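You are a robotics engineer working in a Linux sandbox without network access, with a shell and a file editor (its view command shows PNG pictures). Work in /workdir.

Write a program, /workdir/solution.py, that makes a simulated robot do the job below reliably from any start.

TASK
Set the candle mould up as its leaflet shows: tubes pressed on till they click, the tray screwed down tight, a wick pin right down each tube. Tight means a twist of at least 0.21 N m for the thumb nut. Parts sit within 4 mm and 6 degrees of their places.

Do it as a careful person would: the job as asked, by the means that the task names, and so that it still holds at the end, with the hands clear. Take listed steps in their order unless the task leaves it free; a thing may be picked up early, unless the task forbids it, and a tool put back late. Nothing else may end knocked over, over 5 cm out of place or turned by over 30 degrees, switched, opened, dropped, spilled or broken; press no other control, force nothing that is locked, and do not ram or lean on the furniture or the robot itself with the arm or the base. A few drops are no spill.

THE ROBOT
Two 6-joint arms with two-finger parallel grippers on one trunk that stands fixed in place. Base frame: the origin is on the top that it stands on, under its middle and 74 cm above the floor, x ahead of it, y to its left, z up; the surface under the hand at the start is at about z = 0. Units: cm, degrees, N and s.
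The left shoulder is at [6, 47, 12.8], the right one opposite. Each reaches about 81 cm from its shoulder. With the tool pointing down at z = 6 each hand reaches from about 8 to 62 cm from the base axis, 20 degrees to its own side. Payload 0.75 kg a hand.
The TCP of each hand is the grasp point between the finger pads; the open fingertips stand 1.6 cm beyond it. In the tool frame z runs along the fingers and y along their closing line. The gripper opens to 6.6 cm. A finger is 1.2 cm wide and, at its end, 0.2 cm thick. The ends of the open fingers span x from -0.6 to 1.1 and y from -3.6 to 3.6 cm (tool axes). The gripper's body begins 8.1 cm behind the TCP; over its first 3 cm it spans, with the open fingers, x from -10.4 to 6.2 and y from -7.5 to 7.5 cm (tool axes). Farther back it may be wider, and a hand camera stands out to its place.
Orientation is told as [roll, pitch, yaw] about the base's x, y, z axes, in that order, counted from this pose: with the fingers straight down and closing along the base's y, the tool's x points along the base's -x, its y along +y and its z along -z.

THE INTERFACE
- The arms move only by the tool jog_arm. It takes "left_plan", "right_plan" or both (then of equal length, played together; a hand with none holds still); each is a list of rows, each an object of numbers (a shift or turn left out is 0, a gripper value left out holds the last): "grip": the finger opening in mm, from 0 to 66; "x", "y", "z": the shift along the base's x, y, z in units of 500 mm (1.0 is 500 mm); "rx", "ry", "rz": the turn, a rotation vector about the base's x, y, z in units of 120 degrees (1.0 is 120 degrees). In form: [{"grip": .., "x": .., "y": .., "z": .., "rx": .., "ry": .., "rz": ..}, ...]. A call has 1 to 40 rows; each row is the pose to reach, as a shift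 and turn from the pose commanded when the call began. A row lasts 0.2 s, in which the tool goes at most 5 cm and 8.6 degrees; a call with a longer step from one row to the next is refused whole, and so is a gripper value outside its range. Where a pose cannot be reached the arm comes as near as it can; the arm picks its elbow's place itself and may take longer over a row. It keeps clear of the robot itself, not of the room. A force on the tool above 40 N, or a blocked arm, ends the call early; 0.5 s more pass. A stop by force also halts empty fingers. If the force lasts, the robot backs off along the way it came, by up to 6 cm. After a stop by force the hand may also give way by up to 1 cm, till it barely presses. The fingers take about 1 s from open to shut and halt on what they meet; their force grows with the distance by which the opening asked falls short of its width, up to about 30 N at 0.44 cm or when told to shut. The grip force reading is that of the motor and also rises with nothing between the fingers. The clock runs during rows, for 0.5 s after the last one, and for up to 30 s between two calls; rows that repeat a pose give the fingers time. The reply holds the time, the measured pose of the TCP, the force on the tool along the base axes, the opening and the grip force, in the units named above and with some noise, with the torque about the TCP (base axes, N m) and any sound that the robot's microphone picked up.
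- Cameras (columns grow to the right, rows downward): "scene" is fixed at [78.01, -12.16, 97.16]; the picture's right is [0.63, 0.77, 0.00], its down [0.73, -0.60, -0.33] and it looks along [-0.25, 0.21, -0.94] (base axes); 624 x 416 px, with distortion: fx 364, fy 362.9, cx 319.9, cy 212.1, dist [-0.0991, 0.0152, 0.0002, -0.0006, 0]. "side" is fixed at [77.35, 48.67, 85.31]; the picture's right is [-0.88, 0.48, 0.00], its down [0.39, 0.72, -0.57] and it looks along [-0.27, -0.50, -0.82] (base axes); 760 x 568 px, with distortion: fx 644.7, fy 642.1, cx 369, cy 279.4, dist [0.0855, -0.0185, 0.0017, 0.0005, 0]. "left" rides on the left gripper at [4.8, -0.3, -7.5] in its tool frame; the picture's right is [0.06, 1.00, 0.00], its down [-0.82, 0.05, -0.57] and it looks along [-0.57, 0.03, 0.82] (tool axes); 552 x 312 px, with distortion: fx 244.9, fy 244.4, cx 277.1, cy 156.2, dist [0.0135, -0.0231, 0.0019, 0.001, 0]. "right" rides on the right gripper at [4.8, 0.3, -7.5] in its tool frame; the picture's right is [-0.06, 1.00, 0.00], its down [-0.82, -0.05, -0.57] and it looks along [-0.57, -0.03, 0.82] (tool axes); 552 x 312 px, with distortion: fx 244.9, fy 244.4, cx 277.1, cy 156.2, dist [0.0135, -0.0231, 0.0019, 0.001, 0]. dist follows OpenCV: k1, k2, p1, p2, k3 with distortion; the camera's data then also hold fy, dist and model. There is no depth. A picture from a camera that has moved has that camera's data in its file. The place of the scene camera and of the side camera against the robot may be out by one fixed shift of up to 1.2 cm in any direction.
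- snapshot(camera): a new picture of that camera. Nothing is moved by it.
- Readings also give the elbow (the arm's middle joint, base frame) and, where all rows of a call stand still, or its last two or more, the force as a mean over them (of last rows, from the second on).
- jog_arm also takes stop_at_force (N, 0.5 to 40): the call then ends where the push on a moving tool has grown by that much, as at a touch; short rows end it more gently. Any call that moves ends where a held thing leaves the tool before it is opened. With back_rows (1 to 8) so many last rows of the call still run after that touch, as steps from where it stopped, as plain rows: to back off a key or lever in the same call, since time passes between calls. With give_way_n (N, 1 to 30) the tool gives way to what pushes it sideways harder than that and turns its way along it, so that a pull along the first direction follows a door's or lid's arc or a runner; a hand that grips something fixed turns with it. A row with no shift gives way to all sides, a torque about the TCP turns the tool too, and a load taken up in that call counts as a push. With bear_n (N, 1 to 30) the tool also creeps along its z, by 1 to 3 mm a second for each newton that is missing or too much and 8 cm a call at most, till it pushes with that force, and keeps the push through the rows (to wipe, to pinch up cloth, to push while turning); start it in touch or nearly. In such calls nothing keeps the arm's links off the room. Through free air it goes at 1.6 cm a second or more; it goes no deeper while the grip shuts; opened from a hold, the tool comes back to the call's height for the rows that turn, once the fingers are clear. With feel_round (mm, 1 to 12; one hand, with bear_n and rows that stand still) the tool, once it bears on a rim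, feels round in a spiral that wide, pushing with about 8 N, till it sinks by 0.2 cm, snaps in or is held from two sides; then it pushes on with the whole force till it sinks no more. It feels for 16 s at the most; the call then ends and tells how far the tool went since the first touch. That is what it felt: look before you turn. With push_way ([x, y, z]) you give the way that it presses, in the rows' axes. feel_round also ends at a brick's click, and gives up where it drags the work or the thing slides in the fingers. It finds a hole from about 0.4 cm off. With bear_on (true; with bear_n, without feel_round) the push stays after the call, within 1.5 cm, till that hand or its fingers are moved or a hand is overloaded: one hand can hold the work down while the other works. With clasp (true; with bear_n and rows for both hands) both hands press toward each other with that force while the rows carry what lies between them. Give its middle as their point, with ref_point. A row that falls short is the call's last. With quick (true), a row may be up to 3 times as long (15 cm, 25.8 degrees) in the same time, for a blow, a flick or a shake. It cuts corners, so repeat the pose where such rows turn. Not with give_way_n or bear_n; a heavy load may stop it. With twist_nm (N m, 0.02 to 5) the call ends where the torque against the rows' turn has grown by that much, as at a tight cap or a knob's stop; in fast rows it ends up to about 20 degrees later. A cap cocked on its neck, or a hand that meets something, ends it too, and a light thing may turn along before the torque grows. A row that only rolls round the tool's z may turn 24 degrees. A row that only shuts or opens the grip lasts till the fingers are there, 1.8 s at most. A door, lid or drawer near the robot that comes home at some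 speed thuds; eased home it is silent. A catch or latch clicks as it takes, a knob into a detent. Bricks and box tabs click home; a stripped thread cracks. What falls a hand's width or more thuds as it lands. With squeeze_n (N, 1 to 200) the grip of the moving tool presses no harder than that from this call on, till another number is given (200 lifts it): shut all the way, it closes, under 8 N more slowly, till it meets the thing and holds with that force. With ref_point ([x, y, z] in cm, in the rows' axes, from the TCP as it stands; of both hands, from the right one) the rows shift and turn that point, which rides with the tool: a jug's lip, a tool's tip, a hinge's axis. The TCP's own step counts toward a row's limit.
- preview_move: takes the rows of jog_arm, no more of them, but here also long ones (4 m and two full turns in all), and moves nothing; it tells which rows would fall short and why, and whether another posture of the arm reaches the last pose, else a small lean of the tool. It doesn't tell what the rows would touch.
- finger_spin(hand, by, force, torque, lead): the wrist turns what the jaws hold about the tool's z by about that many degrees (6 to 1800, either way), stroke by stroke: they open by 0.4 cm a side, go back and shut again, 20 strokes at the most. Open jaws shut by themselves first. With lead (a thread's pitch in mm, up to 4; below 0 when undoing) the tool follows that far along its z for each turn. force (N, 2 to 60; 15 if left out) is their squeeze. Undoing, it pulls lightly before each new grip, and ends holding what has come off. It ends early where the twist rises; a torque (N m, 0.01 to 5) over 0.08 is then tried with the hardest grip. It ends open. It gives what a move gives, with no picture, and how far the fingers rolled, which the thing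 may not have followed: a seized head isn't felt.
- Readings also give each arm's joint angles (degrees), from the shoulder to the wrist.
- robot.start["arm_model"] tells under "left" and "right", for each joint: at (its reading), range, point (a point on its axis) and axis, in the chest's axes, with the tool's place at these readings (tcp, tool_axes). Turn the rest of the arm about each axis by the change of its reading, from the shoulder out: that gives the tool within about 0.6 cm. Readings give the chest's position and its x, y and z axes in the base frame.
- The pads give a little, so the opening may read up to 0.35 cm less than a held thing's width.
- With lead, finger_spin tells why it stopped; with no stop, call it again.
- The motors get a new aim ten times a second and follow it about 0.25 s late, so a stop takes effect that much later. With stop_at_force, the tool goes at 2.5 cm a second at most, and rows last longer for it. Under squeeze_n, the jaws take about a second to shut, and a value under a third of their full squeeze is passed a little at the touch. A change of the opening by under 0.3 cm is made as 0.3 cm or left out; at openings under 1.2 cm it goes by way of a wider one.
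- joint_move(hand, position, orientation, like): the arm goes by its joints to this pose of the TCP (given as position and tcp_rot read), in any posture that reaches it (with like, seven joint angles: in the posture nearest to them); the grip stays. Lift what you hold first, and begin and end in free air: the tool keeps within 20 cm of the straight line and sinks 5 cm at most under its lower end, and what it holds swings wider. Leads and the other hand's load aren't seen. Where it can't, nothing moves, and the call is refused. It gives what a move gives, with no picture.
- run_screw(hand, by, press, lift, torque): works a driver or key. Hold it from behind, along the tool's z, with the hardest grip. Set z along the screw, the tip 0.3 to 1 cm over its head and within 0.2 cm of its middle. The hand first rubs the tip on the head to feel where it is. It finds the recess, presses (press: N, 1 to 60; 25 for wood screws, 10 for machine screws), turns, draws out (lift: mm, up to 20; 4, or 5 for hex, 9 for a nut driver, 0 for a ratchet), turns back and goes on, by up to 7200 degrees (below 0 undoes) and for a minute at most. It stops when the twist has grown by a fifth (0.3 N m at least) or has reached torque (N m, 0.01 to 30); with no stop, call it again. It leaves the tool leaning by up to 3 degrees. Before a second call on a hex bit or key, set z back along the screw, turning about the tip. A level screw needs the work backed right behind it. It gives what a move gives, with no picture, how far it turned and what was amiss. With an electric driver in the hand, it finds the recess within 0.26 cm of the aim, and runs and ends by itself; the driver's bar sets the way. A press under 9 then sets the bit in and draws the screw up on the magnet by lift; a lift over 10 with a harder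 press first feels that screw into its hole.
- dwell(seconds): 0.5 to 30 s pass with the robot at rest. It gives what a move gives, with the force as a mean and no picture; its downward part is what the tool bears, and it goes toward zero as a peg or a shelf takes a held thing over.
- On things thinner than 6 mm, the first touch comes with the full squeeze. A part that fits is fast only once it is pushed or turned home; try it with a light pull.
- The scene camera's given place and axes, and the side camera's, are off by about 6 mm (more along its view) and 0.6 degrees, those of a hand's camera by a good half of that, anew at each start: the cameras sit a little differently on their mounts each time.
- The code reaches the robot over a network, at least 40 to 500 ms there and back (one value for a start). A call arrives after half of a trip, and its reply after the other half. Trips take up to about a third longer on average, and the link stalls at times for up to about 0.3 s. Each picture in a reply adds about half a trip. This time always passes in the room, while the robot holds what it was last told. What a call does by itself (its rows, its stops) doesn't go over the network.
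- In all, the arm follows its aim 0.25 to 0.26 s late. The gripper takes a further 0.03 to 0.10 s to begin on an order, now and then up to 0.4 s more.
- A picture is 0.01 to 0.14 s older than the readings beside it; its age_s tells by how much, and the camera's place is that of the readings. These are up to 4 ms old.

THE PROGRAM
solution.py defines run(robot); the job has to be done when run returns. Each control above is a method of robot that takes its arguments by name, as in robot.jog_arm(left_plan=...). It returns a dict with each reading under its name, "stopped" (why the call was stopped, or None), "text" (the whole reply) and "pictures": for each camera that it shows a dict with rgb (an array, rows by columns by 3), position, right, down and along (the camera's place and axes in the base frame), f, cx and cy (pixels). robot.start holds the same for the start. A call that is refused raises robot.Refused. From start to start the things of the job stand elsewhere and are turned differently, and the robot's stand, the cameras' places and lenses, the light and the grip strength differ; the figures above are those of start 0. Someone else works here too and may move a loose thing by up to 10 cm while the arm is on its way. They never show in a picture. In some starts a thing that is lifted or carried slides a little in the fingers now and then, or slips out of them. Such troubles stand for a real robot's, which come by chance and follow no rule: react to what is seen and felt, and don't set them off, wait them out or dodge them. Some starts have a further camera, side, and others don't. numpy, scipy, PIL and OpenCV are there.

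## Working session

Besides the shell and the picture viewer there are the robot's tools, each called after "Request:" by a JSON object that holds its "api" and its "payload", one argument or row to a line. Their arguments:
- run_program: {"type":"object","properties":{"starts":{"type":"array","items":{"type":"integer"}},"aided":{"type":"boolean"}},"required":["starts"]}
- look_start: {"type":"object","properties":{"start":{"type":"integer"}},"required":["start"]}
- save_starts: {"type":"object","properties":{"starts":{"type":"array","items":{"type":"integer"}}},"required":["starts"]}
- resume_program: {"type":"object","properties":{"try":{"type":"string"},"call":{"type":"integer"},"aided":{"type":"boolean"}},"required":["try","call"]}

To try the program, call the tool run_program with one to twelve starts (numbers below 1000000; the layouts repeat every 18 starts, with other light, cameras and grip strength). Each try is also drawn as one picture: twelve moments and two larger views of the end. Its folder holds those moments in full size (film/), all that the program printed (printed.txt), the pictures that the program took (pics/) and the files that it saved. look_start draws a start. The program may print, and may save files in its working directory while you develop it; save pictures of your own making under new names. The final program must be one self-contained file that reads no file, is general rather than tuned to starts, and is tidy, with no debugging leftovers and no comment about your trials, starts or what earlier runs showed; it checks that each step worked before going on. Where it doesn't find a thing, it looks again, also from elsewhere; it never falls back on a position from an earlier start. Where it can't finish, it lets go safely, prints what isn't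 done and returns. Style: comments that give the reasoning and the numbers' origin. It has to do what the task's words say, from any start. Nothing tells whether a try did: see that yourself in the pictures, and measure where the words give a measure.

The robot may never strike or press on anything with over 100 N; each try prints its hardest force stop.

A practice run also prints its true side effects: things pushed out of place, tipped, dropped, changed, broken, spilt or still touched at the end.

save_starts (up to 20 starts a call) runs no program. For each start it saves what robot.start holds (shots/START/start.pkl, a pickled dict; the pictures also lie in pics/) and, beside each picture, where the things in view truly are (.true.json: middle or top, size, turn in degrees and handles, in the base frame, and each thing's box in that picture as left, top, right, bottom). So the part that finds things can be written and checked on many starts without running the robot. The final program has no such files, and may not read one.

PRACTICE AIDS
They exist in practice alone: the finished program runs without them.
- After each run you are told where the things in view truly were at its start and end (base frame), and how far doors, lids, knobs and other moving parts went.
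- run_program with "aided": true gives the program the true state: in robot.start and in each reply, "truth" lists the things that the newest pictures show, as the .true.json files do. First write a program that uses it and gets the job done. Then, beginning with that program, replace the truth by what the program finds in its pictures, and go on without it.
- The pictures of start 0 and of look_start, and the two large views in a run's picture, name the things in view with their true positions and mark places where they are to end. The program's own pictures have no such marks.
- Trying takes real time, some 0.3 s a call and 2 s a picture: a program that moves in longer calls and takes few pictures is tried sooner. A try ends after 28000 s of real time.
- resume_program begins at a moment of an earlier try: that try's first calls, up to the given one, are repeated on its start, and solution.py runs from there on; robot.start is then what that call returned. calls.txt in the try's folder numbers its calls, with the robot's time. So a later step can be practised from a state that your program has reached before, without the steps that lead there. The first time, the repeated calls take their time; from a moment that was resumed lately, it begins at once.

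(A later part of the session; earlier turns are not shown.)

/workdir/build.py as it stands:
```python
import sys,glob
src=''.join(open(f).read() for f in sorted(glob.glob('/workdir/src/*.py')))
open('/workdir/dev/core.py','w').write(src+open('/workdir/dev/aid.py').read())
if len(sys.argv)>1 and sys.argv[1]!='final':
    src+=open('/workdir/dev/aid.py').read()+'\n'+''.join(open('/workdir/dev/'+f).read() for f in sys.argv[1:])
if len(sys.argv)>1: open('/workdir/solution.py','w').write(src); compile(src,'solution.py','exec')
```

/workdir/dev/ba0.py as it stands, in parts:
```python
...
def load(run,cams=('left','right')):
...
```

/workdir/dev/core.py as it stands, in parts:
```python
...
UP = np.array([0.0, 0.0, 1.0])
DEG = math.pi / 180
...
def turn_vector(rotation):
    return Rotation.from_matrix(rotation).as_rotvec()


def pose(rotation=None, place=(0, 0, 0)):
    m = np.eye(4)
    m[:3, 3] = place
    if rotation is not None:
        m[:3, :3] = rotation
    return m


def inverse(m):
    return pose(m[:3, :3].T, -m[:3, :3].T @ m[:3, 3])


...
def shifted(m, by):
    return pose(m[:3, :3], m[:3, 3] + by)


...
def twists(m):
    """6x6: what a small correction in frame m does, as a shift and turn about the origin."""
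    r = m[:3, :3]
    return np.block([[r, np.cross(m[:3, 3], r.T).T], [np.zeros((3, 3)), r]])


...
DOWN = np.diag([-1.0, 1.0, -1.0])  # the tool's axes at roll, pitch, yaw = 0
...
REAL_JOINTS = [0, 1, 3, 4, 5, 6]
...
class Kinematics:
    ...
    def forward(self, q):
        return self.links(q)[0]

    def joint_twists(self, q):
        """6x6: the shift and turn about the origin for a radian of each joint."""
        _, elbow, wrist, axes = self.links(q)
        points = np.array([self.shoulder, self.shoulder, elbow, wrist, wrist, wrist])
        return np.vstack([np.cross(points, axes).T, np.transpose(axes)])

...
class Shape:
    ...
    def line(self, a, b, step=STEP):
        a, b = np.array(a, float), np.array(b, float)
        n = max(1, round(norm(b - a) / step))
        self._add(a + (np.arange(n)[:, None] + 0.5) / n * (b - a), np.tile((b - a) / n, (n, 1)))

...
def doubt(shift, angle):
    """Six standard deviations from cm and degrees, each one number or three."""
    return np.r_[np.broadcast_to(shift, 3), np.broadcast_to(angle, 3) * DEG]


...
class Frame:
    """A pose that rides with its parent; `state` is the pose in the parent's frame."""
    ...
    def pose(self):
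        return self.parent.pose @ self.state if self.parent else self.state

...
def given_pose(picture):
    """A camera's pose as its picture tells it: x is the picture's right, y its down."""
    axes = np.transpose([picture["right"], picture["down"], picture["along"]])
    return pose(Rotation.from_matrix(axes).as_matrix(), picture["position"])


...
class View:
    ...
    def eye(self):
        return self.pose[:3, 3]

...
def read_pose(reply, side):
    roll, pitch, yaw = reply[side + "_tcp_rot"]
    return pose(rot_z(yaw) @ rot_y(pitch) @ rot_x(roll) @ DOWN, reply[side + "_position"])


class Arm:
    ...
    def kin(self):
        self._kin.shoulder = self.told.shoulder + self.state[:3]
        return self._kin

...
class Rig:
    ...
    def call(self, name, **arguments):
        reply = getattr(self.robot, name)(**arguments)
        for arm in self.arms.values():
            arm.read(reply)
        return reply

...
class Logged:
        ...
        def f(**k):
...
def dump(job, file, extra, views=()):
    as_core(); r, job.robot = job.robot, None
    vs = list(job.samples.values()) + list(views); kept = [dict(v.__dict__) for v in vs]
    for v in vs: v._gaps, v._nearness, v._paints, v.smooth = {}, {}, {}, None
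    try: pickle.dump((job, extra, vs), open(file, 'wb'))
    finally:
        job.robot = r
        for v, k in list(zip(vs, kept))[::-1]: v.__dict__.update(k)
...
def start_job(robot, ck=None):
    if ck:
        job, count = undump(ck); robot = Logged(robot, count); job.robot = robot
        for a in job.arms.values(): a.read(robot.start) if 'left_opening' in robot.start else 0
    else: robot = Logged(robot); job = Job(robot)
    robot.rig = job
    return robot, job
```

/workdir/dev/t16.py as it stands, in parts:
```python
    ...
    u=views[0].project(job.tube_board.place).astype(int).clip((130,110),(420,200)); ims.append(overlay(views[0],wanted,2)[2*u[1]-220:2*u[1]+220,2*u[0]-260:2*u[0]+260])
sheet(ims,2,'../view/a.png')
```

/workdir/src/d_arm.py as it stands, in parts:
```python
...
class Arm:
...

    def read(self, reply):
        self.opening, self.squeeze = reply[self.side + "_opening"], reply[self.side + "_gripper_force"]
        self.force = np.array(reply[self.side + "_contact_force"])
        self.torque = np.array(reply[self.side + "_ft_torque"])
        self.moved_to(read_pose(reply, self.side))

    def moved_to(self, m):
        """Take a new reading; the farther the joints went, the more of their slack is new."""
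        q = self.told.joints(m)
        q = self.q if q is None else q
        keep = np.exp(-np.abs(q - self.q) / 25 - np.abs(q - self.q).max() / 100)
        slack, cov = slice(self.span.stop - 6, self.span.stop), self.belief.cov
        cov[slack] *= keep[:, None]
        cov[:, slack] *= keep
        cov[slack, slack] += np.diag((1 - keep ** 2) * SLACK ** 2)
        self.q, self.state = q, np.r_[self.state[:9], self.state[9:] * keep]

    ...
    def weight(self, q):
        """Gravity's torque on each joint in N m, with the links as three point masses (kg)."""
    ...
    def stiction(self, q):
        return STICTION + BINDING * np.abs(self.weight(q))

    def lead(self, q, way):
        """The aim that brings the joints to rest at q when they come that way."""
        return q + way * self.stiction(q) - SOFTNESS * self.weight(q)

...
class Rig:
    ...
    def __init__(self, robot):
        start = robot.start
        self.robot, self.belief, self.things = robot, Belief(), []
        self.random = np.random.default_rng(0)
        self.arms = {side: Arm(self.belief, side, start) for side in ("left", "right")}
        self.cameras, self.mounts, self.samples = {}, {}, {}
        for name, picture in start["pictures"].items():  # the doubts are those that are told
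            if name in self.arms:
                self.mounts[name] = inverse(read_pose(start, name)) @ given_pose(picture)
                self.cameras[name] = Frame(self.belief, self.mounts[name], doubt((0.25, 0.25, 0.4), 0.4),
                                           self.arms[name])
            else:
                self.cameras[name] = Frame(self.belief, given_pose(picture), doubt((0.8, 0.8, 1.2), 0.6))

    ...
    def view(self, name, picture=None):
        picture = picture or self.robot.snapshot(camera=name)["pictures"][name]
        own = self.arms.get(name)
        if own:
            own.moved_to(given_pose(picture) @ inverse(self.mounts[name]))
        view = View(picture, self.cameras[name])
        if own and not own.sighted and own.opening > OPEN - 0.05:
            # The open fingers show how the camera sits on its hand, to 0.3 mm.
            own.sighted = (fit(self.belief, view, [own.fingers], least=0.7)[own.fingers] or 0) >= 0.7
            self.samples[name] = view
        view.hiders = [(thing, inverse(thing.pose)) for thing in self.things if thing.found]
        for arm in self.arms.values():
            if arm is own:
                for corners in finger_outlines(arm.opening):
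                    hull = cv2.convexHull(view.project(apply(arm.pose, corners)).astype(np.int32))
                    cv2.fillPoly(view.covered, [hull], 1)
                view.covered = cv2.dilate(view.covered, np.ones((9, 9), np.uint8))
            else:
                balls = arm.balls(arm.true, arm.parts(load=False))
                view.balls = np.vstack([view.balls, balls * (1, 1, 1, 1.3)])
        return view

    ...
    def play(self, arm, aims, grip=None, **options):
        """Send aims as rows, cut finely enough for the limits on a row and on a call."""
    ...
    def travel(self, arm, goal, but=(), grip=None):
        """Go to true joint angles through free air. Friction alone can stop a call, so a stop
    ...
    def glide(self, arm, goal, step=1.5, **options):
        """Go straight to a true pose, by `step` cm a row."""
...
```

```bash
cd /workdir; cat runs/012_start0/printed.txt | cut -c1-160; cat runs/011_start0/notes.txt | cut -c1-220 | tail -42
```

```text
dwell .5 [-0.01 -0.14  0.04  0.02 -0.02  0.06] aim-q [-0.14 -2.99 -0.72 -0.   -0.09 -0.25] F [-1.3 -1.5 -7.9]
dwell .5 [ 0.01 -0.05 -0.08 -0.04  0.04  0.  ] aim-q [-0.15 -2.94 -0.64  0.04 -0.12 -0.26] F [ 0.   1.  -7.9]
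dwell .5 [ 0.02  0.04 -0.19 -0.04  0.07  0.01] aim-q [-0.17 -2.98 -0.44  0.09 -0.19 -0.26] F [ 0.6  1.3 -8.5]
dwell .5 [-0.06 -0.09  0.05  0.08  0.   -0.01] aim-q [-0.11 -2.89 -0.49  0.   -0.2  -0.26] F [ 0.4  1.8 -6.9]
dwell 3 [ 0.   -0.13 -0.07  0.01 -0.03 -0.03] aim-q [-0.11 -2.76 -0.43 -0.01 -0.16 -0.23] F [ 2.9  4.9 -5.4]
dwell 3 [-0.   -0.14 -0.04 -0.03 -0.02  0.07] aim-q [-0.11 -2.62 -0.38  0.02 -0.14 -0.29] F [ 3.5  5.8 -3.8]
snap [-0.2   0.32 -0.64 -0.04  0.5  -0.29] aim-q [ 0.09 -2.94  0.26  0.06 -0.64 -0.01] F [ 3.5  5.8 -3.8]
snap [ 0.   -0.   -0.01  0.    0.01 -0.  ] aim-q [ 0.09 -2.94  0.27  0.06 -0.65 -0.  ] F [ 3.5  5.8 -3.8]
snap [ 0.   -0.   -0.01 -0.    0.01  0.  ] aim-q [ 0.09 -2.93  0.28  0.06 -0.65 -0.  ] F [ 3.5  5.8 -3.8]
snap [ 0. -0.  0. -0. -0.  0.] aim-q [ 0.09 -2.93  0.28  0.06 -0.65 -0.01] F [ 3.5  5.8 -3.8]
row [ 0.2  -0.28  0.5   0.05 -0.39  0.26] aim-q [-0.11 -2.65 -0.22  0.01 -0.26 -0.26] F [ 2.8  6.4 -3.7]
row [ 0.   -0.   -0.05  0.    0.05 -0.01] aim-q [-0.11 -2.65 -0.17  0.   -0.31 -0.25] F [ 3.4  5.2 -3.8]
row [ 0.01 -0.08  0.13 -0.06 -0.13  0.05] aim-q [-0.12 -2.57 -0.3   0.06 -0.18 -0.3 ] F [ 3.8  5.3 -4.7]
rows [-0.06 -0.04 -0.12  0.13  0.1  -0.13] aim-q [-0.06 -2.53 -0.18 -0.07 -0.28 -0.16] F [ 4.   6.  -3.5]
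rows [ 0.04 -0.09  0.05 -0.06 -0.04  0.05] aim-q [-0.1  -2.44 -0.23 -0.01 -0.23 -0.22] F [ 4.4  6.4 -2.6]
+0.15 [ 0.03 -0.07  0.22  0.03 -0.16  0.14] aim-q [ 0.02 -2.22 -0.3   0.11  0.08 -0.2 ] F [11.2 17.6  3.3]
+0.15 [0.17 0.02 0.36 0.1  0.13 0.09] aim-q [-0.   -2.1  -0.51  0.16  0.1  -0.14] F [11.3 19.5  3.2]
+0.15 [ 0.13  0.03 -0.05  0.19  0.16 -0.05] aim-q [ 0.02 -1.98 -0.31  0.12  0.1   0.06] F [10.4 16.1  1.9]
+0.15 [ 0.13 -0.05  0.1   0.25  0.5   0.02] aim-q [ 0.04 -1.78 -0.26  0.02 -0.26  0.18] F [-1.7 -3.9 -4.9]
-0.15 [-0.03 -0.04 -0.02  0.12 -0.11  0.02] aim-q [-0.08 -1.89 -0.39 -0.25 -0.3   0.02] F [-1.  -1.6 -3.9]
-0.15 [-0.07 -0.06  0.06 -0.18 -0.36  0.01] aim-q [-0.17 -1.98 -0.59 -0.22 -0.09 -0.14] F [ 0.8  2.6 -3. ]
-0.15 [-0.19  0.02 -0.07 -0.08 -0.25 -0.15] aim-q [-0.13 -2.15 -0.67 -0.29  0.02 -0.14] F [ 1.6  2.9 -3.1]
-0.15 [-0.14  0.04 -0.5  -0.34  0.3  -0.09] aim-q [-0.14 -2.34 -0.32 -0.09 -0.43 -0.21] F [ 4.4  8.4 -0.2]
-0.15 [-0.09 -0.06  0.04 -0.27 -0.41 -0.06] aim-q [-0.2  -2.42 -0.51  0.03 -0.17 -0.3 ] F [ 6.1 10.7 -0.9]
-0.15 [-0.18 -0.06 -0.01 -0.23 -0.16 -0.18] aim-q [-0.17 -2.51 -0.65  0.11 -0.16 -0.27] F [10.5 16.7  0.7]
-0.15 [-0.21 -0.14 -0.16 -0.03  0.09 -0.14] aim-q [-0.11 -2.53 -0.64 -0.01 -0.4  -0.28] F [-4.  -4.7 -8.8]
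dwell 3 [-0.02 -0.04 -0.24 -0.01  0.07  0.03] aim-q [-0.09 -2.49 -0.4  -0.   -0.47 -0.3 ] F [-0.7 -1.  -6.4]
dwell 3 [-0.04 -0.05 -0.17  0.08  0.07 -0.11] aim-q [-0.05 -2.43 -0.23 -0.08 -0.54 -0.2 ] F [ 0.4  1.2 -5.7]
  28   inspect right stout -> stout (0.7s)
  30   look right foot 0.74 tray 0.92 tubeB 0.90 stout 0.97
  30   settle right [ 52.34 -17.41  11.79]/25 0.30 -> 0.26 (0.0s)
  33   settle right [ 53.47 -17.41   9.33]/25 0.15 -> 0.03 (1.2s)
  36   settle right [ 53.8  -17.41   8.61]/25 0.15 -> 0.27 (1.0s)
  37   grip right 0 -> open 6.61 4.03 (1.1s)
  39   look right tray 0.97 tubeB 0.88 stout 0.90
  39 > bring right [41.11  1.72  6.15]/180 4
  40   travel right [  59.2   38.5   53.9  -13.7   67.6 -146.1] -> None (2.2s)
  40 > watch right [[43.3  1.7  2.8]
 [42.6  3.2  2.8]
 [41.1  3.9  2.8]
 [39.6  3.3  2.8]
 [39.   1.7  2.8]
 [39.6  0.2  2.8]
 [41.1 -0.4  2.8]
 [42.6  0.2  2.8]] [[40.73  1.53  9.06]/24,[38.18  0.25 15.45]/24]
  42   travel left [  23.5   55.1   46.5   55.9   93.1 -161.3] -> None (7.2s)
  43   look left foot 0.76 stout 0.64
  44   look right foot 0.88 tray 0.72 tubeB 0.98 pinB 0.91 stout 0.81
  44 > line_up right [left,right] [-2.83  0.    6.15]/180 1.60 [0,0,-4.75] 0.10 4
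  45   look left foot 0.78 stout 0.52
  46   look right foot 0.88 tray 0.89 tubeB 0.93 pinB 0.82 stout 0.89
  46   settle right [40.51  1.5  10.69]/23 0.10 [40.9  1.7  3. ] [1,1,0.30,4,4,0.30] -> 0.66 (0.0s)
  52   settle right [40.51  1.5  10.69]/23 0.07 [40.9  1.7  3. ] [1,1,0.30,4,4,0.30] -> 0.32 (4.7s)
  53   look left foot 0.76 stout 0.67
  54   look right foot 0.92 tray 0.93 tubeB 1.00 stout 0.69
  54   settle right [40.51  1.51 10.68]/22 0.10 [40.9  1.7  3. ] [1,1,0.30,4,4,0.30] -> 0.48 (0.0s)
  59   settle right [40.51  1.51 10.68]/22 0.07 [40.9  1.7  3. ] [1,1,0.30,4,4,0.30] -> 0.16 (4.6s)
  60   look left foot 0.78 stout 0.53
  61   look right foot 0.93 tray 0.85 tubeB 0.96 stout 0.81
  61   settle right [40.52  1.5  10.69]/22 0.10 [40.9  1.7  3. ] [1,1,0.30,4,4,0.30] -> 0.37 (0.0s)
  66   settle right [40.52  1.5  10.69]/22 0.07 [40.9  1.7  3. ] [1,1,0.30,4,4,0.30] -> 0.25 (4.4s)
  67   look left foot 0.78 stout 0.62
  68   look right foot 0.97 tray 0.88 tubeB 1.00 stout 0.85
  68   settle right [40.52  1.48 10.68]/21 0.10 [40.9  1.7  3. ] [1,1,0.30,4,4,0.30] -> 0.47 (0.0s)
  73   settle right [40.52  1.48 10.68]/21 0.07 [40.9  1.7  3. ] [1,1,0.30,4,4,0.30] -> 0.26 (4.9s)
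  74   look left foot 0.73 stout 0.57
  75   look right foot 0.98 tray 0.81 tubeB 1.00 stout 0.89
  75   settle right [40.55  1.45 10.69]/22 0.10 [40.9  1.7  3. ] [1,1,0.30,4,4,0.30] -> 0.34 (0.0s)
  80   settle right [40.55  1.45 10.69]/22 0.07 [40.9  1.7  3. ] [1,1,0.30,4,4,0.30] -> 0.20 (4.3s)
  80 CHECKPOINT hover time 113 real 121
```

```bash
cd /workdir/dev; cat > t21.py <<'E'
from core import *
import sys
np.set_printoptions(precision=2)
log=pickle.load(open(sys.argv[1]+'/log.pkl','rb')); side=sys.argv[2]
s=pickle.load(open('../shots/0/start.pkl','rb')); kin=Kinematics(s['arm_model'][side],s['chest position'])
def best(r):
    q=np.delete(r[side+'_joint angles'],2).astype(float); m=read_pose(r,side); f=kin.forward(q)
    J=twists(pose(place=-m[:3,3]))@kin.joint_twists(q)*DEG
    e=np.r_[m[:3,3]-f[:3,3],turn_vector(m[:3,:3]@f[:3,:3].T)]
    w=np.r_[[1/.004]*3,[1/(.029*DEG)]*3]
    A=np.vstack([J*w[:,None],np.eye(6)/.029]); d=np.linalg.lstsq(A,np.r_[e*w,np.zeros(6)],rcond=None)[0]
    return q+d, d
last=None
for e in log[int(sys.argv[3]):int(sys.argv[4])]:
    if not e[2] or side+'_position' not in e[2]: continue
    q,d=best(e[2])
    if last is not None: print(e[0][:5],len(e[1].get(side+'_plan',[])),'dq',q-last,'res',d,'pos',e[2][side+'_position'])
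    last=q
E
python3 t21.py ../runs/012_start0 right 0 60
```

```text
jog_a 3 dq [ 0.   -0.03 -4.73  0.51  5.51 -1.18] res [ 0.01  0.   -0.01  0.05  0.02  0.01] pos [40.68, 2.22, 13.4]
dwell 0 dq [-0.02 -0.08 -0.08  0.07  0.09  0.01] res [-0.02  0.02  0.01  0.02  0.01  0.02] pos [40.68, 2.21, 13.52]
dwell 0 dq [ 0.   -0.05 -0.08 -0.02  0.04 -0.01] res [-0.01 -0.03  0.03 -0.    0.05  0.01] pos [40.69, 2.22, 13.62]
dwell 0 dq [ 0.01 -0.03 -0.06 -0.02 -0.06  0.  ] res [-0.01  0.04 -0.03 -0.02 -0.01  0.01] pos [40.71, 2.26, 13.7]
dwell 0 dq [-0.04 -0.05 -0.03  0.03  0.07  0.01] res [-0.05 -0.01  0.04  0.01  0.06  0.02] pos [40.73, 2.22, 13.76]
dwell 0 dq [ 0.01 -0.09 -0.13 -0.    0.04 -0.02] res [-0.04 -0.    0.    0.01  0.01  0.01] pos [40.74, 2.25, 13.94]
dwell 0 dq [-0.01 -0.12 -0.09 -0.    0.01  0.02] res [-0.05 -0.02  0.02  0.01  0.02  0.03] pos [40.76, 2.26, 14.12]
jog_a 1 dq [-0.01 -0.04 -0.02  0.01 -0.02 -0.01] res [ 0.04  0.04 -0.    0.02  0.    0.02] pos [40.77, 2.27, 14.17]
jog_a 1 dq [ 0.   -0.02 -0.01 -0.    0.01 -0.  ] res [ 0.04  0.02 -0.01  0.02  0.01  0.02] pos [40.77, 2.27, 14.2]
jog_a 1 dq [ 0.   -0.02  0.01 -0.02 -0.01  0.01] res [ 0.04 -0.   -0.01  0.    0.    0.02] pos [40.77, 2.27, 14.22]
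jog_a 10 dq [-0.03 -0.09 -0.01  0.03  0.   -0.03] res [ 0.01  0.01 -0.02  0.04  0.   -0.01] pos [40.79, 2.26, 14.32]
jog_a 10 dq [ 0.03 -0.04 -0.05 -0.01  0.04  0.01] res [ 0.04 -0.03  0.03  0.02  0.05 -0.  ] pos [40.77, 2.27, 14.39]
jog_a 4 dq [ 0.02 -0.06  0.19  0.08 -0.13  0.05] res [-0.04  0.01  0.02  0.    0.02  0.05] pos [40.72, 2.28, 14.34]
jog_a 4 dq [ 0.17 -0.03  0.47  0.09  0.01  0.15] res [ 0.03 -0.02 -0.01 -0.01  0.03  0.  ] pos [40.47, 2.26, 14.06]
jog_a 4 dq [ 0.15  0.01  0.    0.12  0.11 -0.  ] res [-0.02 -0.01 -0.01  0.02  0.04  0.  ] pos [40.29, 2.34, 14.03]
jog_a 4 dq [ 0.13 -0.03  0.06  0.23  0.55  0.02] res [ 0.01 -0.04 -0.05  0.05 -0.01  0.02] pos [40.02, 2.28, 13.94]
jog_a 4 dq [-0.04 -0.   -0.1   0.16 -0.02 -0.01] res [-0.02 -0.04 -0.06  0.01 -0.03  0.01] pos [40.03, 2.32, 14.0]
jog_a 4 dq [-0.07 -0.04  0.01 -0.18 -0.33  0.  ] res [0.01 0.02 0.05 0.03 0.04 0.01] pos [40.18, 2.34, 14.08]
jog_a 4 dq [-0.18 -0.01 -0.02 -0.1  -0.3  -0.11] res [ 0.03  0.02  0.04  0.03  0.03 -0.  ] pos [40.41, 2.31, 14.14]
jog_a 4 dq [-0.16 -0.03 -0.37 -0.31  0.18 -0.15] res [-0.03 -0.01 -0.04  0.02  0.01  0.05] pos [40.67, 2.22, 14.41]
jog_a 4 dq [-0.08 -0.06  0.03 -0.29 -0.4  -0.02] res [-0.01  0.04 -0.01  0.03  0.01  0.02] pos [40.87, 2.23, 14.52]
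jog_a 4 dq [-0.19 -0.07 -0.01 -0.21 -0.17 -0.19] res [ 0.   -0.03 -0.01  0.02  0.04  0.03] pos [41.11, 2.13, 14.63]
jog_a 4 dq [-0.21 -0.03 -0.37 -0.    0.29 -0.19] res [-0.01 -0.06  0.01  0.01  0.04  0.04] pos [41.31, 2.01, 14.87]
dwell 0 dq [-0.02 -0.07 -0.19 -0.    0.01  0.01] res [-0.03 -0.03  0.03  0.01  0.05  0.05] pos [41.36, 2.04, 15.06]
dwell 0 dq [-0.03 -0.07 -0.13  0.03  0.05 -0.04] res [ 0.04  0.   -0.01  0.04 -0.    0.02] pos [41.39, 2.05, 15.21]
```

```bash
cd /workdir; python3 - <<'E'
import re
p='src/d_arm.py'; s=open(p).read()
old=s[s.index("    def read(self, reply):"):s.index("        keep = np.exp(")]
new='''    def read(self, reply):
        """Take a new reading. Joints and pose are both rounded, to 0.1 degrees and 0.1 mm;
        together they tell more. The farther the joints went, the more of their slack is new."""
        self.opening, self.squeeze = reply[self.side + "_opening"], reply[self.side + "_gripper_force"]
        self.force = np.array(reply[self.side + "_contact_force"])
        self.torque = np.array(reply[self.side + "_ft_torque"])
        q, m = np.array(reply[self.side + "_joint angles"])[REAL_JOINTS], read_pose(reply, self.side)
        rough, trust = self.told.forward(q), np.repeat((7, 1 / DEG), 3)
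        rows = trust[:, None] * twists(pose(place=-m[:3, 3])) @ self.told.joint_twists(q) * DEG
        off = trust * np.r_[m[:3, 3] - rough[:3, 3], turn_vector(m[:3, :3] @ rough[:3, :3].T)]
        q = q + np.linalg.solve(rows.T @ rows + np.eye(6), rows.T @ off)
'''
s=s.replace(old,new)
s=s.replace('''        own = self.arms.get(name)
        if own:
            own.moved_to(given_pose(picture) @ inverse(self.mounts[name]))
        view = View(picture, self.cameras[name])
''','''        own, view = self.arms.get(name), View(picture, self.cameras[name])
''')
s=s.replace('''        self.cameras, self.mounts, self.samples = {}, {}, {}''','''        self.cameras, self.samples = {}, {}''')
s=s.replace('''                self.mounts[name] = inverse(read_pose(start, name)) @ given_pose(picture)
                self.cameras[name] = Frame(self.belief, self.mounts[name], doubt((0.25, 0.25, 0.4), 0.4),
                                           self.arms[name])''','''                mount = inverse(read_pose(start, name)) @ given_pose(picture)
                self.cameras[name] = Frame(self.belief, mount, doubt((0.25, 0.25, 0.4), 0.4), self.arms[name])''')
open(p,'w').write(s)
E
cat > dev/q3.py <<'E'
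def run(robot):
    robot, job = start_job(robot, '/workdir/runs/011_start0/hover.ck'); a = job.arms['right']; rec = []
    rng = np.random.default_rng(1)
    def step(aim, n=2):
        r = job.play(a, [aim] * n); rec.append((r['time'], aim.copy(), a.q.copy(), a.weight(a.q), n))
    try:
        job.glide(a, shifted(a.pose, 4 * UP))
        for posture in (0, 1):
            if posture: job.travel(a, np.array([20., 5, 85, 30, 50, -60]))
            rec.append(None); step(a.aim)
            for k in range(16):
                off = rng.choice([-1, -.5, 0, .5, 1], 6) * a.stiction(a.q) * (.6 if k < 10 else 1)
                aim = a.lead(a.q, 0) + off
                for i in range(4): step(aim)
    except Exception: traceback.print_exc()
    finally: pickle.dump(rec, open('rec.pkl', 'wb'))
E
python3 build.py q3.py
```

```text
(no output)
```

Request:
{"api": "resume_program", "payload": {
  "try": "011_start0",
  "call": 80
}}

```text
start 0: the program ran to its end; ended at 251 s after 133 calls; force stops 0; side effects: taper tube1 is still touched; picture: runs/013_start0/film.png
truly, at the start (base frame, cm): candle mould foot middle [41.3, 5.1, 6.6], turned 88.0 degrees; pouring tray middle [55.4, 4.7, 0.8], turned 81.0 degrees; wick pin middle [41.2, 27.4, 6.9], turned 76.0 degrees; wick pin middle [42.3, 31.7, 6.9], turned 76.0 degrees; wick pin middle [43.3, 35.9, 6.9], turned 76.0 degrees; wick pin middle [44.4, 40.2, 6.9], turned 76.0 degrees; slim mould tube middle [52.3, -23.0, 2.3], turned 12.0 degrees; stout mould tube middle [54.3, -16.7, 5.7], turned 99.0 degrees; stout mould tube middle [48.0, -30.6, 3.0], turned 87.0 degrees; slim mould tube middle [42.7, -12.9, 1.4], turned 99.0 degrees; thumb nut middle [46.9, 23.8, 1.7], turned -101.0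 degrees; thumb nut middle [48.9, 36.8, 1.7], turned -84.0 degrees; candle mould leaflet middle [19.3, 10.2, 13.3], turned 90.0 degrees; tube board middle [50.5, -21.9, 1.3], turned 99.0 degrees; wick pin board middle [47.2, 32.6, 2.7], turned 76.0 degrees
truly, at the end (base frame, cm): candle mould foot middle [41.3, 5.1, 6.6], turned 88.0 degrees; pouring tray middle [55.4, 4.7, 0.8], turned 81.0 degrees; wick pin middle [41.2, 27.4, 6.9], turned 76.0 degrees; wick pin middle [42.3, 31.7, 6.9], turned 76.0 degrees; wick pin middle [43.3, 35.9, 6.9], turned 76.0 degrees; wick pin middle [44.4, 40.2, 6.9], turned 76.0 degrees; slim mould tube middle [52.3, -23.0, 2.3], turned 13.0 degrees; stout mould tube middle [53.1, -21.1, 24.2], turned -22.0 degrees; stout mould tube middle [48.0, -30.6, 3.0], turned 87.0 degrees; slim mould tube middle [42.7, -12.9, 1.4], turned 99.0 degrees; thumb nut middle [46.9, 23.8, 1.7], turned -101.0 degrees; thumb nut middle [48.9, 36.8, 1.7], turned -84.0 degrees; wick pin board middle [47.2, 32.6, 2.7], turned 76.0 degrees; tube board middle [50.5, -21.9, 1.3], turned 99.0 degrees; candle mould leaflet middle [19.3, 10.2, 13.3], turned 90.0 degrees
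```

```bash
cd /workdir/dev; cat > t22.py <<'E'
import pickle,sys,numpy as np
import matplotlib; matplotlib.use('Agg'); import matplotlib.pyplot as P
rec=pickle.load(open(sys.argv[1]+'/rec.pkl','rb'))
segs=[]
for r in rec:
    if r is None: segs.append([])
    else: segs[-1].append(r)
f,ax=P.subplots(6,len(segs),figsize=(13,9),squeeze=False)
for c,s in enumerate(segs):
    t=np.array([r[0] for r in s]); A=np.array([r[1] for r in s]); Q=np.array([r[2] for r in s]); print(np.round(s[0][3],2),np.round(Q[0]))
    for j in range(6):
        ax[j,c].step(t,A[:,j]-Q[0,j],where='pre'); ax[j,c].plot(t,Q[:,j]-Q[0,j],'.-')
P.tight_layout(); P.savefig('../view/a.png',dpi=80)
E
python3 t22.py ../runs/013_start0
```

```text
Traceback (most recent call last):
  File "/workdir/dev/t22.py", line 2, in <module>
    import matplotlib; matplotlib.use('Agg'); import matplotlib.pyplot as P
    ^^^^^^^^^^^^^^^^^
ModuleNotFoundError: No module named 'matplotlib'
```

```bash
cd /workdir/dev; cat > t22.py <<'E'
import pickle,sys,numpy as np,cv2
rec=pickle.load(open(sys.argv[1]+'/rec.pkl','rb'))
segs=[]
for r in rec:
    if r is None: segs.append([])
    else: segs[-1].append(r)
W,H=560,130
im=np.full((6*H,W*len(segs),3),255,np.uint8)
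for c,s in enumerate(segs):
    t=np.array([r[0] for r in s]); A=np.array([r[1] for r in s]); Q=np.array([r[2] for r in s]); print(np.round(s[0][3],2),np.round(Q[0]),t[-1]-t[0])
    for j in range(6):
        lo,hi=min(A[:,j].min(),Q[:,j].min()),max(A[:,j].max(),Q[:,j].max())
        X=lambda t_:int(c*W+5+(t_-t[0])/(t[-1]-t[0])*(W-10)); Y=lambda v:int(j*H+H-5-(v-lo)/(hi-lo)*(H-10))
        for k in range(1,len(t)):
            cv2.line(im,(X(t[k-1]),Y(A[k,j])),(X(t[k]),Y(A[k,j])),(200,0,0),1); cv2.line(im,(X(t[k-1]),Y(Q[k-1,j])),(X(t[k]),Y(Q[k,j])),(0,0,255),1); cv2.circle(im,(X(t[k]),Y(Q[k,j])),1,(0,0,255),-1)
        cv2.putText(im,'J%d %.1f'%(j+1,hi-lo),(c*W+5,j*H+14),0,.45,(0,0,0)); cv2.line(im,(0,j*H),(2*W,j*H),(200,200,200))
cv2.imwrite('../view/a.png',im)
E
python3 t22.py ../runs/013_start0
```

```text
[0.   9.67 4.46 0.14 0.24 0.  ] [  58.   38.   52.  -12.   70. -152.] 64.5
[ 0.    6.59  4.67 -0.25  0.4   0.  ] [ 20.   5.  87.  29.  48. -59.] 64.5
```

View /workdir/view/a.png

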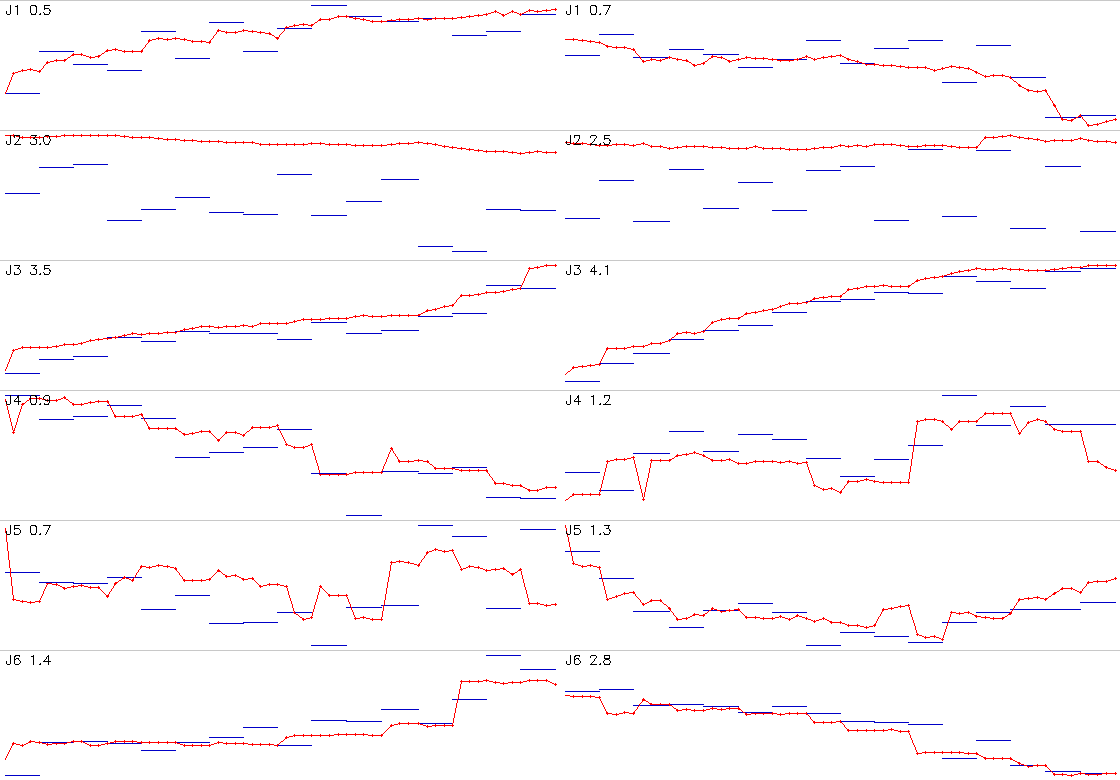

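```bash
cd /workdir/dev; cat > t23.py <<'E'
from core import *
rec=[r for r in pickle.load(open(sys.argv[1]+'/rec.pkl','rb')) if r is not None]
for k in range(int(sys.argv[2]),int(sys.argv[3])):
    print(k,'daim',rec[k][1]-rec[k-1][1],'dq',rec[k][2]-rec[k-1][2],'aim-q',rec[k][1]-rec[k][2])
E
python3 t23.py ../runs/013_start0 66 130 | awk '{ if ($0 !~ /daim \[0\. 0\. 0\. 0\. 0\. 0\.\]/ || $0 ~ /dq \[[^]]*0\.[1-9][0-9]/) print }'; grep -c . ../runs/013_start0/notes.txt; tail -3 ../runs/013_start0/notes.txt | cut -c1-300
```

```text
66 daim [-0.28  0.75  0.11  0.42 -0.18 -0.85] dq [ 0.   -0.01  0.23  0.06 -0.43 -0.01] aim-q [-0.09 -1.53 -0.47  0.22  0.13  0.1 ]
70 daim [ 0.12  0.77  0.61 -0.18 -0.29  0.06] dq [-0.02 -0.    0.53  0.33 -0.35 -0.38] aim-q [ 0.07 -0.71 -0.52 -0.29  0.23  0.56]
74 daim [-0.13 -0.83  0.35  0.36 -0.37 -0.38] dq [-0.07  0.04 -0.01 -0.41 -0.13  0.33] aim-q [ 0.02 -1.59 -0.23  0.45 -0.08 -0.15]
75 daim [0. 0. 0. 0. 0. 0.] dq [ 0.01 -0.05  0.09  0.38  0.04 -0.12] aim-q [ 0.01 -1.53 -0.32  0.07 -0.11 -0.03]
78 daim [ 0.04  1.05  0.46  0.21 -0.18  0.02] dq [-0.01  0.03  0.22  0.05 -0.12 -0.13] aim-q [ 0.06 -0.46 -0.2   0.23 -0.09  0.13]
82 daim [-0.03 -0.78  0.3  -0.19  0.19 -0.05] dq [ 0.04 -0.02  0.32 -0.06  0.08  0.05] aim-q [ 0.01 -1.24 -0.3   0.1  -0.02  0.04]
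86 daim [-0.07  0.52  0.19  0.16  0.07 -0.13] dq [ 0.01 -0.    0.17 -0.   -0.09 -0.13] aim-q [-0.06 -0.71 -0.41  0.28  0.15  0.04]
90 daim [ 0.04 -0.57  0.43 -0.05 -0.1   0.15] dq [-0.    0.02  0.11 -0.    0.03 -0.  ] aim-q [ 0.   -1.28 -0.22  0.22  0.04  0.18]
94 daim [ 0.11  0.82  0.37 -0.19 -0.36 -0.18] dq [-0.01  0.03  0.14 -0.22 -0.03 -0.21] aim-q [ 0.1  -0.46 -0.12  0.26 -0.26  0.21]
98 daim [-0.13  0.07  0.08 -0.17  0.14 -0.18] dq [-0.02 -0.01  0.23  0.11 -0.03 -0.2 ] aim-q [-0.02 -0.42 -0.33  0.05 -0.08  0.2 ]
102 daim [ 0.08 -1.09  0.21  0.16 -0.04 -0.03] dq [-0.    0.01  0.01 -0.    0.18  0.02] aim-q [ 0.09 -1.55 -0.24  0.22 -0.3   0.16]
106 daim [ 0.05  1.46 -0.01  0.14 -0.08 -0.04] dq [-0.    0.    0.21  0.6  -0.32 -0.5 ] aim-q [ 0.15 -0.06 -0.44 -0.24 -0.09  0.65]
110 daim [-0.23 -1.38  0.56  0.5   0.23 -0.78] dq [ 0.01 -0.01  0.08 -0.08  0.29 -0.01] aim-q [-0.09 -1.43 -0.1   0.34 -0.11 -0.14]
114 daim [ 0.2   1.35 -0.17 -0.3   0.11  0.41] dq [-0.02  0.2  -0.02  0.08 -0.02 -0.1 ] aim-q [ 0.17 -0.26 -0.42 -0.12  0.06  0.4 ]
118 daim [-0.18 -1.6  -0.24  0.18  0.03 -0.56] dq [-0.04 -0.05  0.01 -0.21  0.16 -0.1 ] aim-q [ 0.04 -1.87 -0.66  0.27 -0.12 -0.05]
119 daim [0. 0. 0. 0. 0. 0.] dq [-0.03 -0.02 -0.04  0.11  0.01 -0.07] aim-q [ 0.08 -1.85 -0.63  0.16 -0.13  0.03]
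122 daim [-0.22  1.26  0.6  -0.18  0.   -0.15] dq [-0.08  0.02  0.02 -0.08  0.07 -0.21] aim-q [-0.07 -0.54 -0.04  0.05 -0.18  0.06]
126 daim [ 0.01 -1.33  0.09 -0.    0.08 -0.04] dq [-0.06 -0.04  0.07 -0.3   0.12 -0.04] aim-q [ 0.06 -1.86 -0.09  0.37 -0.23  0.04]
1
 148   travel right [ 20.   5.  85.  30.  50. -60.] -> None (6.2s)
```

```bash
cd /workdir; cat > dev/q3.py <<'E'
def run(robot):
    robot, job = start_job(robot, '/workdir/runs/011_start0/hover.ck'); a = job.arms['right']; rec = []
    rng = np.random.default_rng(1)
    def step(aim, n=2):
        if np.abs(aim - a.aim).max() > 0:
            m = a.told.forward(aim)
            r = job.call("joint_move", hand=a.side, position=m[:3, 3].tolist(), orientation=Rotation.from_matrix(m[:3, :3] @ DOWN).as_euler("xyz", True).tolist(), like=np.insert(aim, 2, 0).tolist()); a.aim = aim
        else: r = job.call('dwell', seconds=1)
        rec.append((r['time'], aim.copy(), a.q.copy(), a.weight(a.q), n))
    try:
        job.glide(a, shifted(a.pose, 4 * UP))
        for posture in (0, 1):
            if posture: job.travel(a, np.array([20., 5, 85, 30, 50, -60]))
            rec.append(None); step(a.aim)
            for k in range(16):
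                off = rng.choice([-1, -.5, 0, .5, 1], 6) * a.stiction(a.q) * (.6 if k < 10 else 1)
                aim = a.lead(a.q, 0) + off - (0, 0, .4, 0, 0, 0)
                for i in range(4): step(aim)
    except Exception: traceback.print_exc()
    finally: pickle.dump(rec, open('rec.pkl', 'wb'))
E
python3 build.py q3.py
```

```text
(no output)
```

Request:
{"api": "resume_program", "payload": {
  "try": "011_start0",
  "call": 80
}}

```text
start 0: the program ran to its end; ended at 302 s after 133 calls; force stops 0; side effects: taper tube1 is still touched; picture: runs/014_start0/film.png
truly, at the start (base frame, cm): candle mould foot middle [41.3, 5.1, 6.6], turned 88.0 degrees; pouring tray middle [55.4, 4.7, 0.8], turned 81.0 degrees; wick pin middle [41.2, 27.4, 6.9], turned 76.0 degrees; wick pin middle [42.3, 31.7, 6.9], turned 76.0 degrees; wick pin middle [43.3, 35.9, 6.9], turned 76.0 degrees; wick pin middle [44.4, 40.2, 6.9], turned 76.0 degrees; slim mould tube middle [52.3, -23.0, 2.3], turned 12.0 degrees; stout mould tube middle [54.3, -16.7, 5.7], turned 99.0 degrees; stout mould tube middle [48.0, -30.6, 3.0], turned 87.0 degrees; slim mould tube middle [42.7, -12.9, 1.4], turned 99.0 degrees; thumb nut middle [46.9, 23.8, 1.7], turned -101.0 degrees; thumb nut middle [48.9, 36.8, 1.7], turned -84.0 degrees; candle mould leaflet middle [19.3, 10.2, 13.3], turned 90.0 degrees; tube board middle [50.5, -21.9, 1.3], turned 99.0 degrees; wick pin board middle [47.2, 32.6, 2.7], turned 76.0 degrees
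truly, at the end (base frame, cm): candle mould foot middle [41.3, 5.1, 6.6], turned 88.0 degrees; pouring tray middle [55.4, 4.7, 0.8], turned 81.0 degrees; wick pin middle [41.2, 27.4, 6.9], turned 76.0 degrees; wick pin middle [42.3, 31.7, 6.9], turned 76.0 degrees; wick pin middle [43.3, 35.9, 6.9], turned 76.0 degrees; wick pin middle [44.4, 40.2, 6.9], turned 76.0 degrees; slim mould tube middle [52.3, -23.0, 2.3], turned 13.0 degrees; stout mould tube middle [53.8, -20.6, 27.5], turned -25.0 degrees; stout mould tube middle [48.0, -30.6, 3.0], turned 87.0 degrees; slim mould tube middle [42.7, -12.9, 1.4], turned 99.0 degrees; thumb nut middle [46.9, 23.8, 1.7], turned -101.0 degrees; thumb nut middle [48.9, 36.8, 1.7], turned -84.0 degrees; wick pin board middle [47.2, 32.6, 2.7], turned 76.0 degrees; tube board middle [50.5, -21.9, 1.3], turned 99.0 degrees; candle mould leaflet middle [19.3, 10.2, 13.3], turned 90.0 degrees
```

```bash
cd /workdir/dev; python3 t22.py ../runs/014_start0
```

```text
[0.   9.67 4.46 0.14 0.24 0.  ] [  58.   38.   52.  -12.   70. -152.] 89.5
[ 0.    6.57  4.68 -0.25  0.4  -0.  ] [ 20.   5.  86.  28.  48. -58.] 89.59999999999997
```

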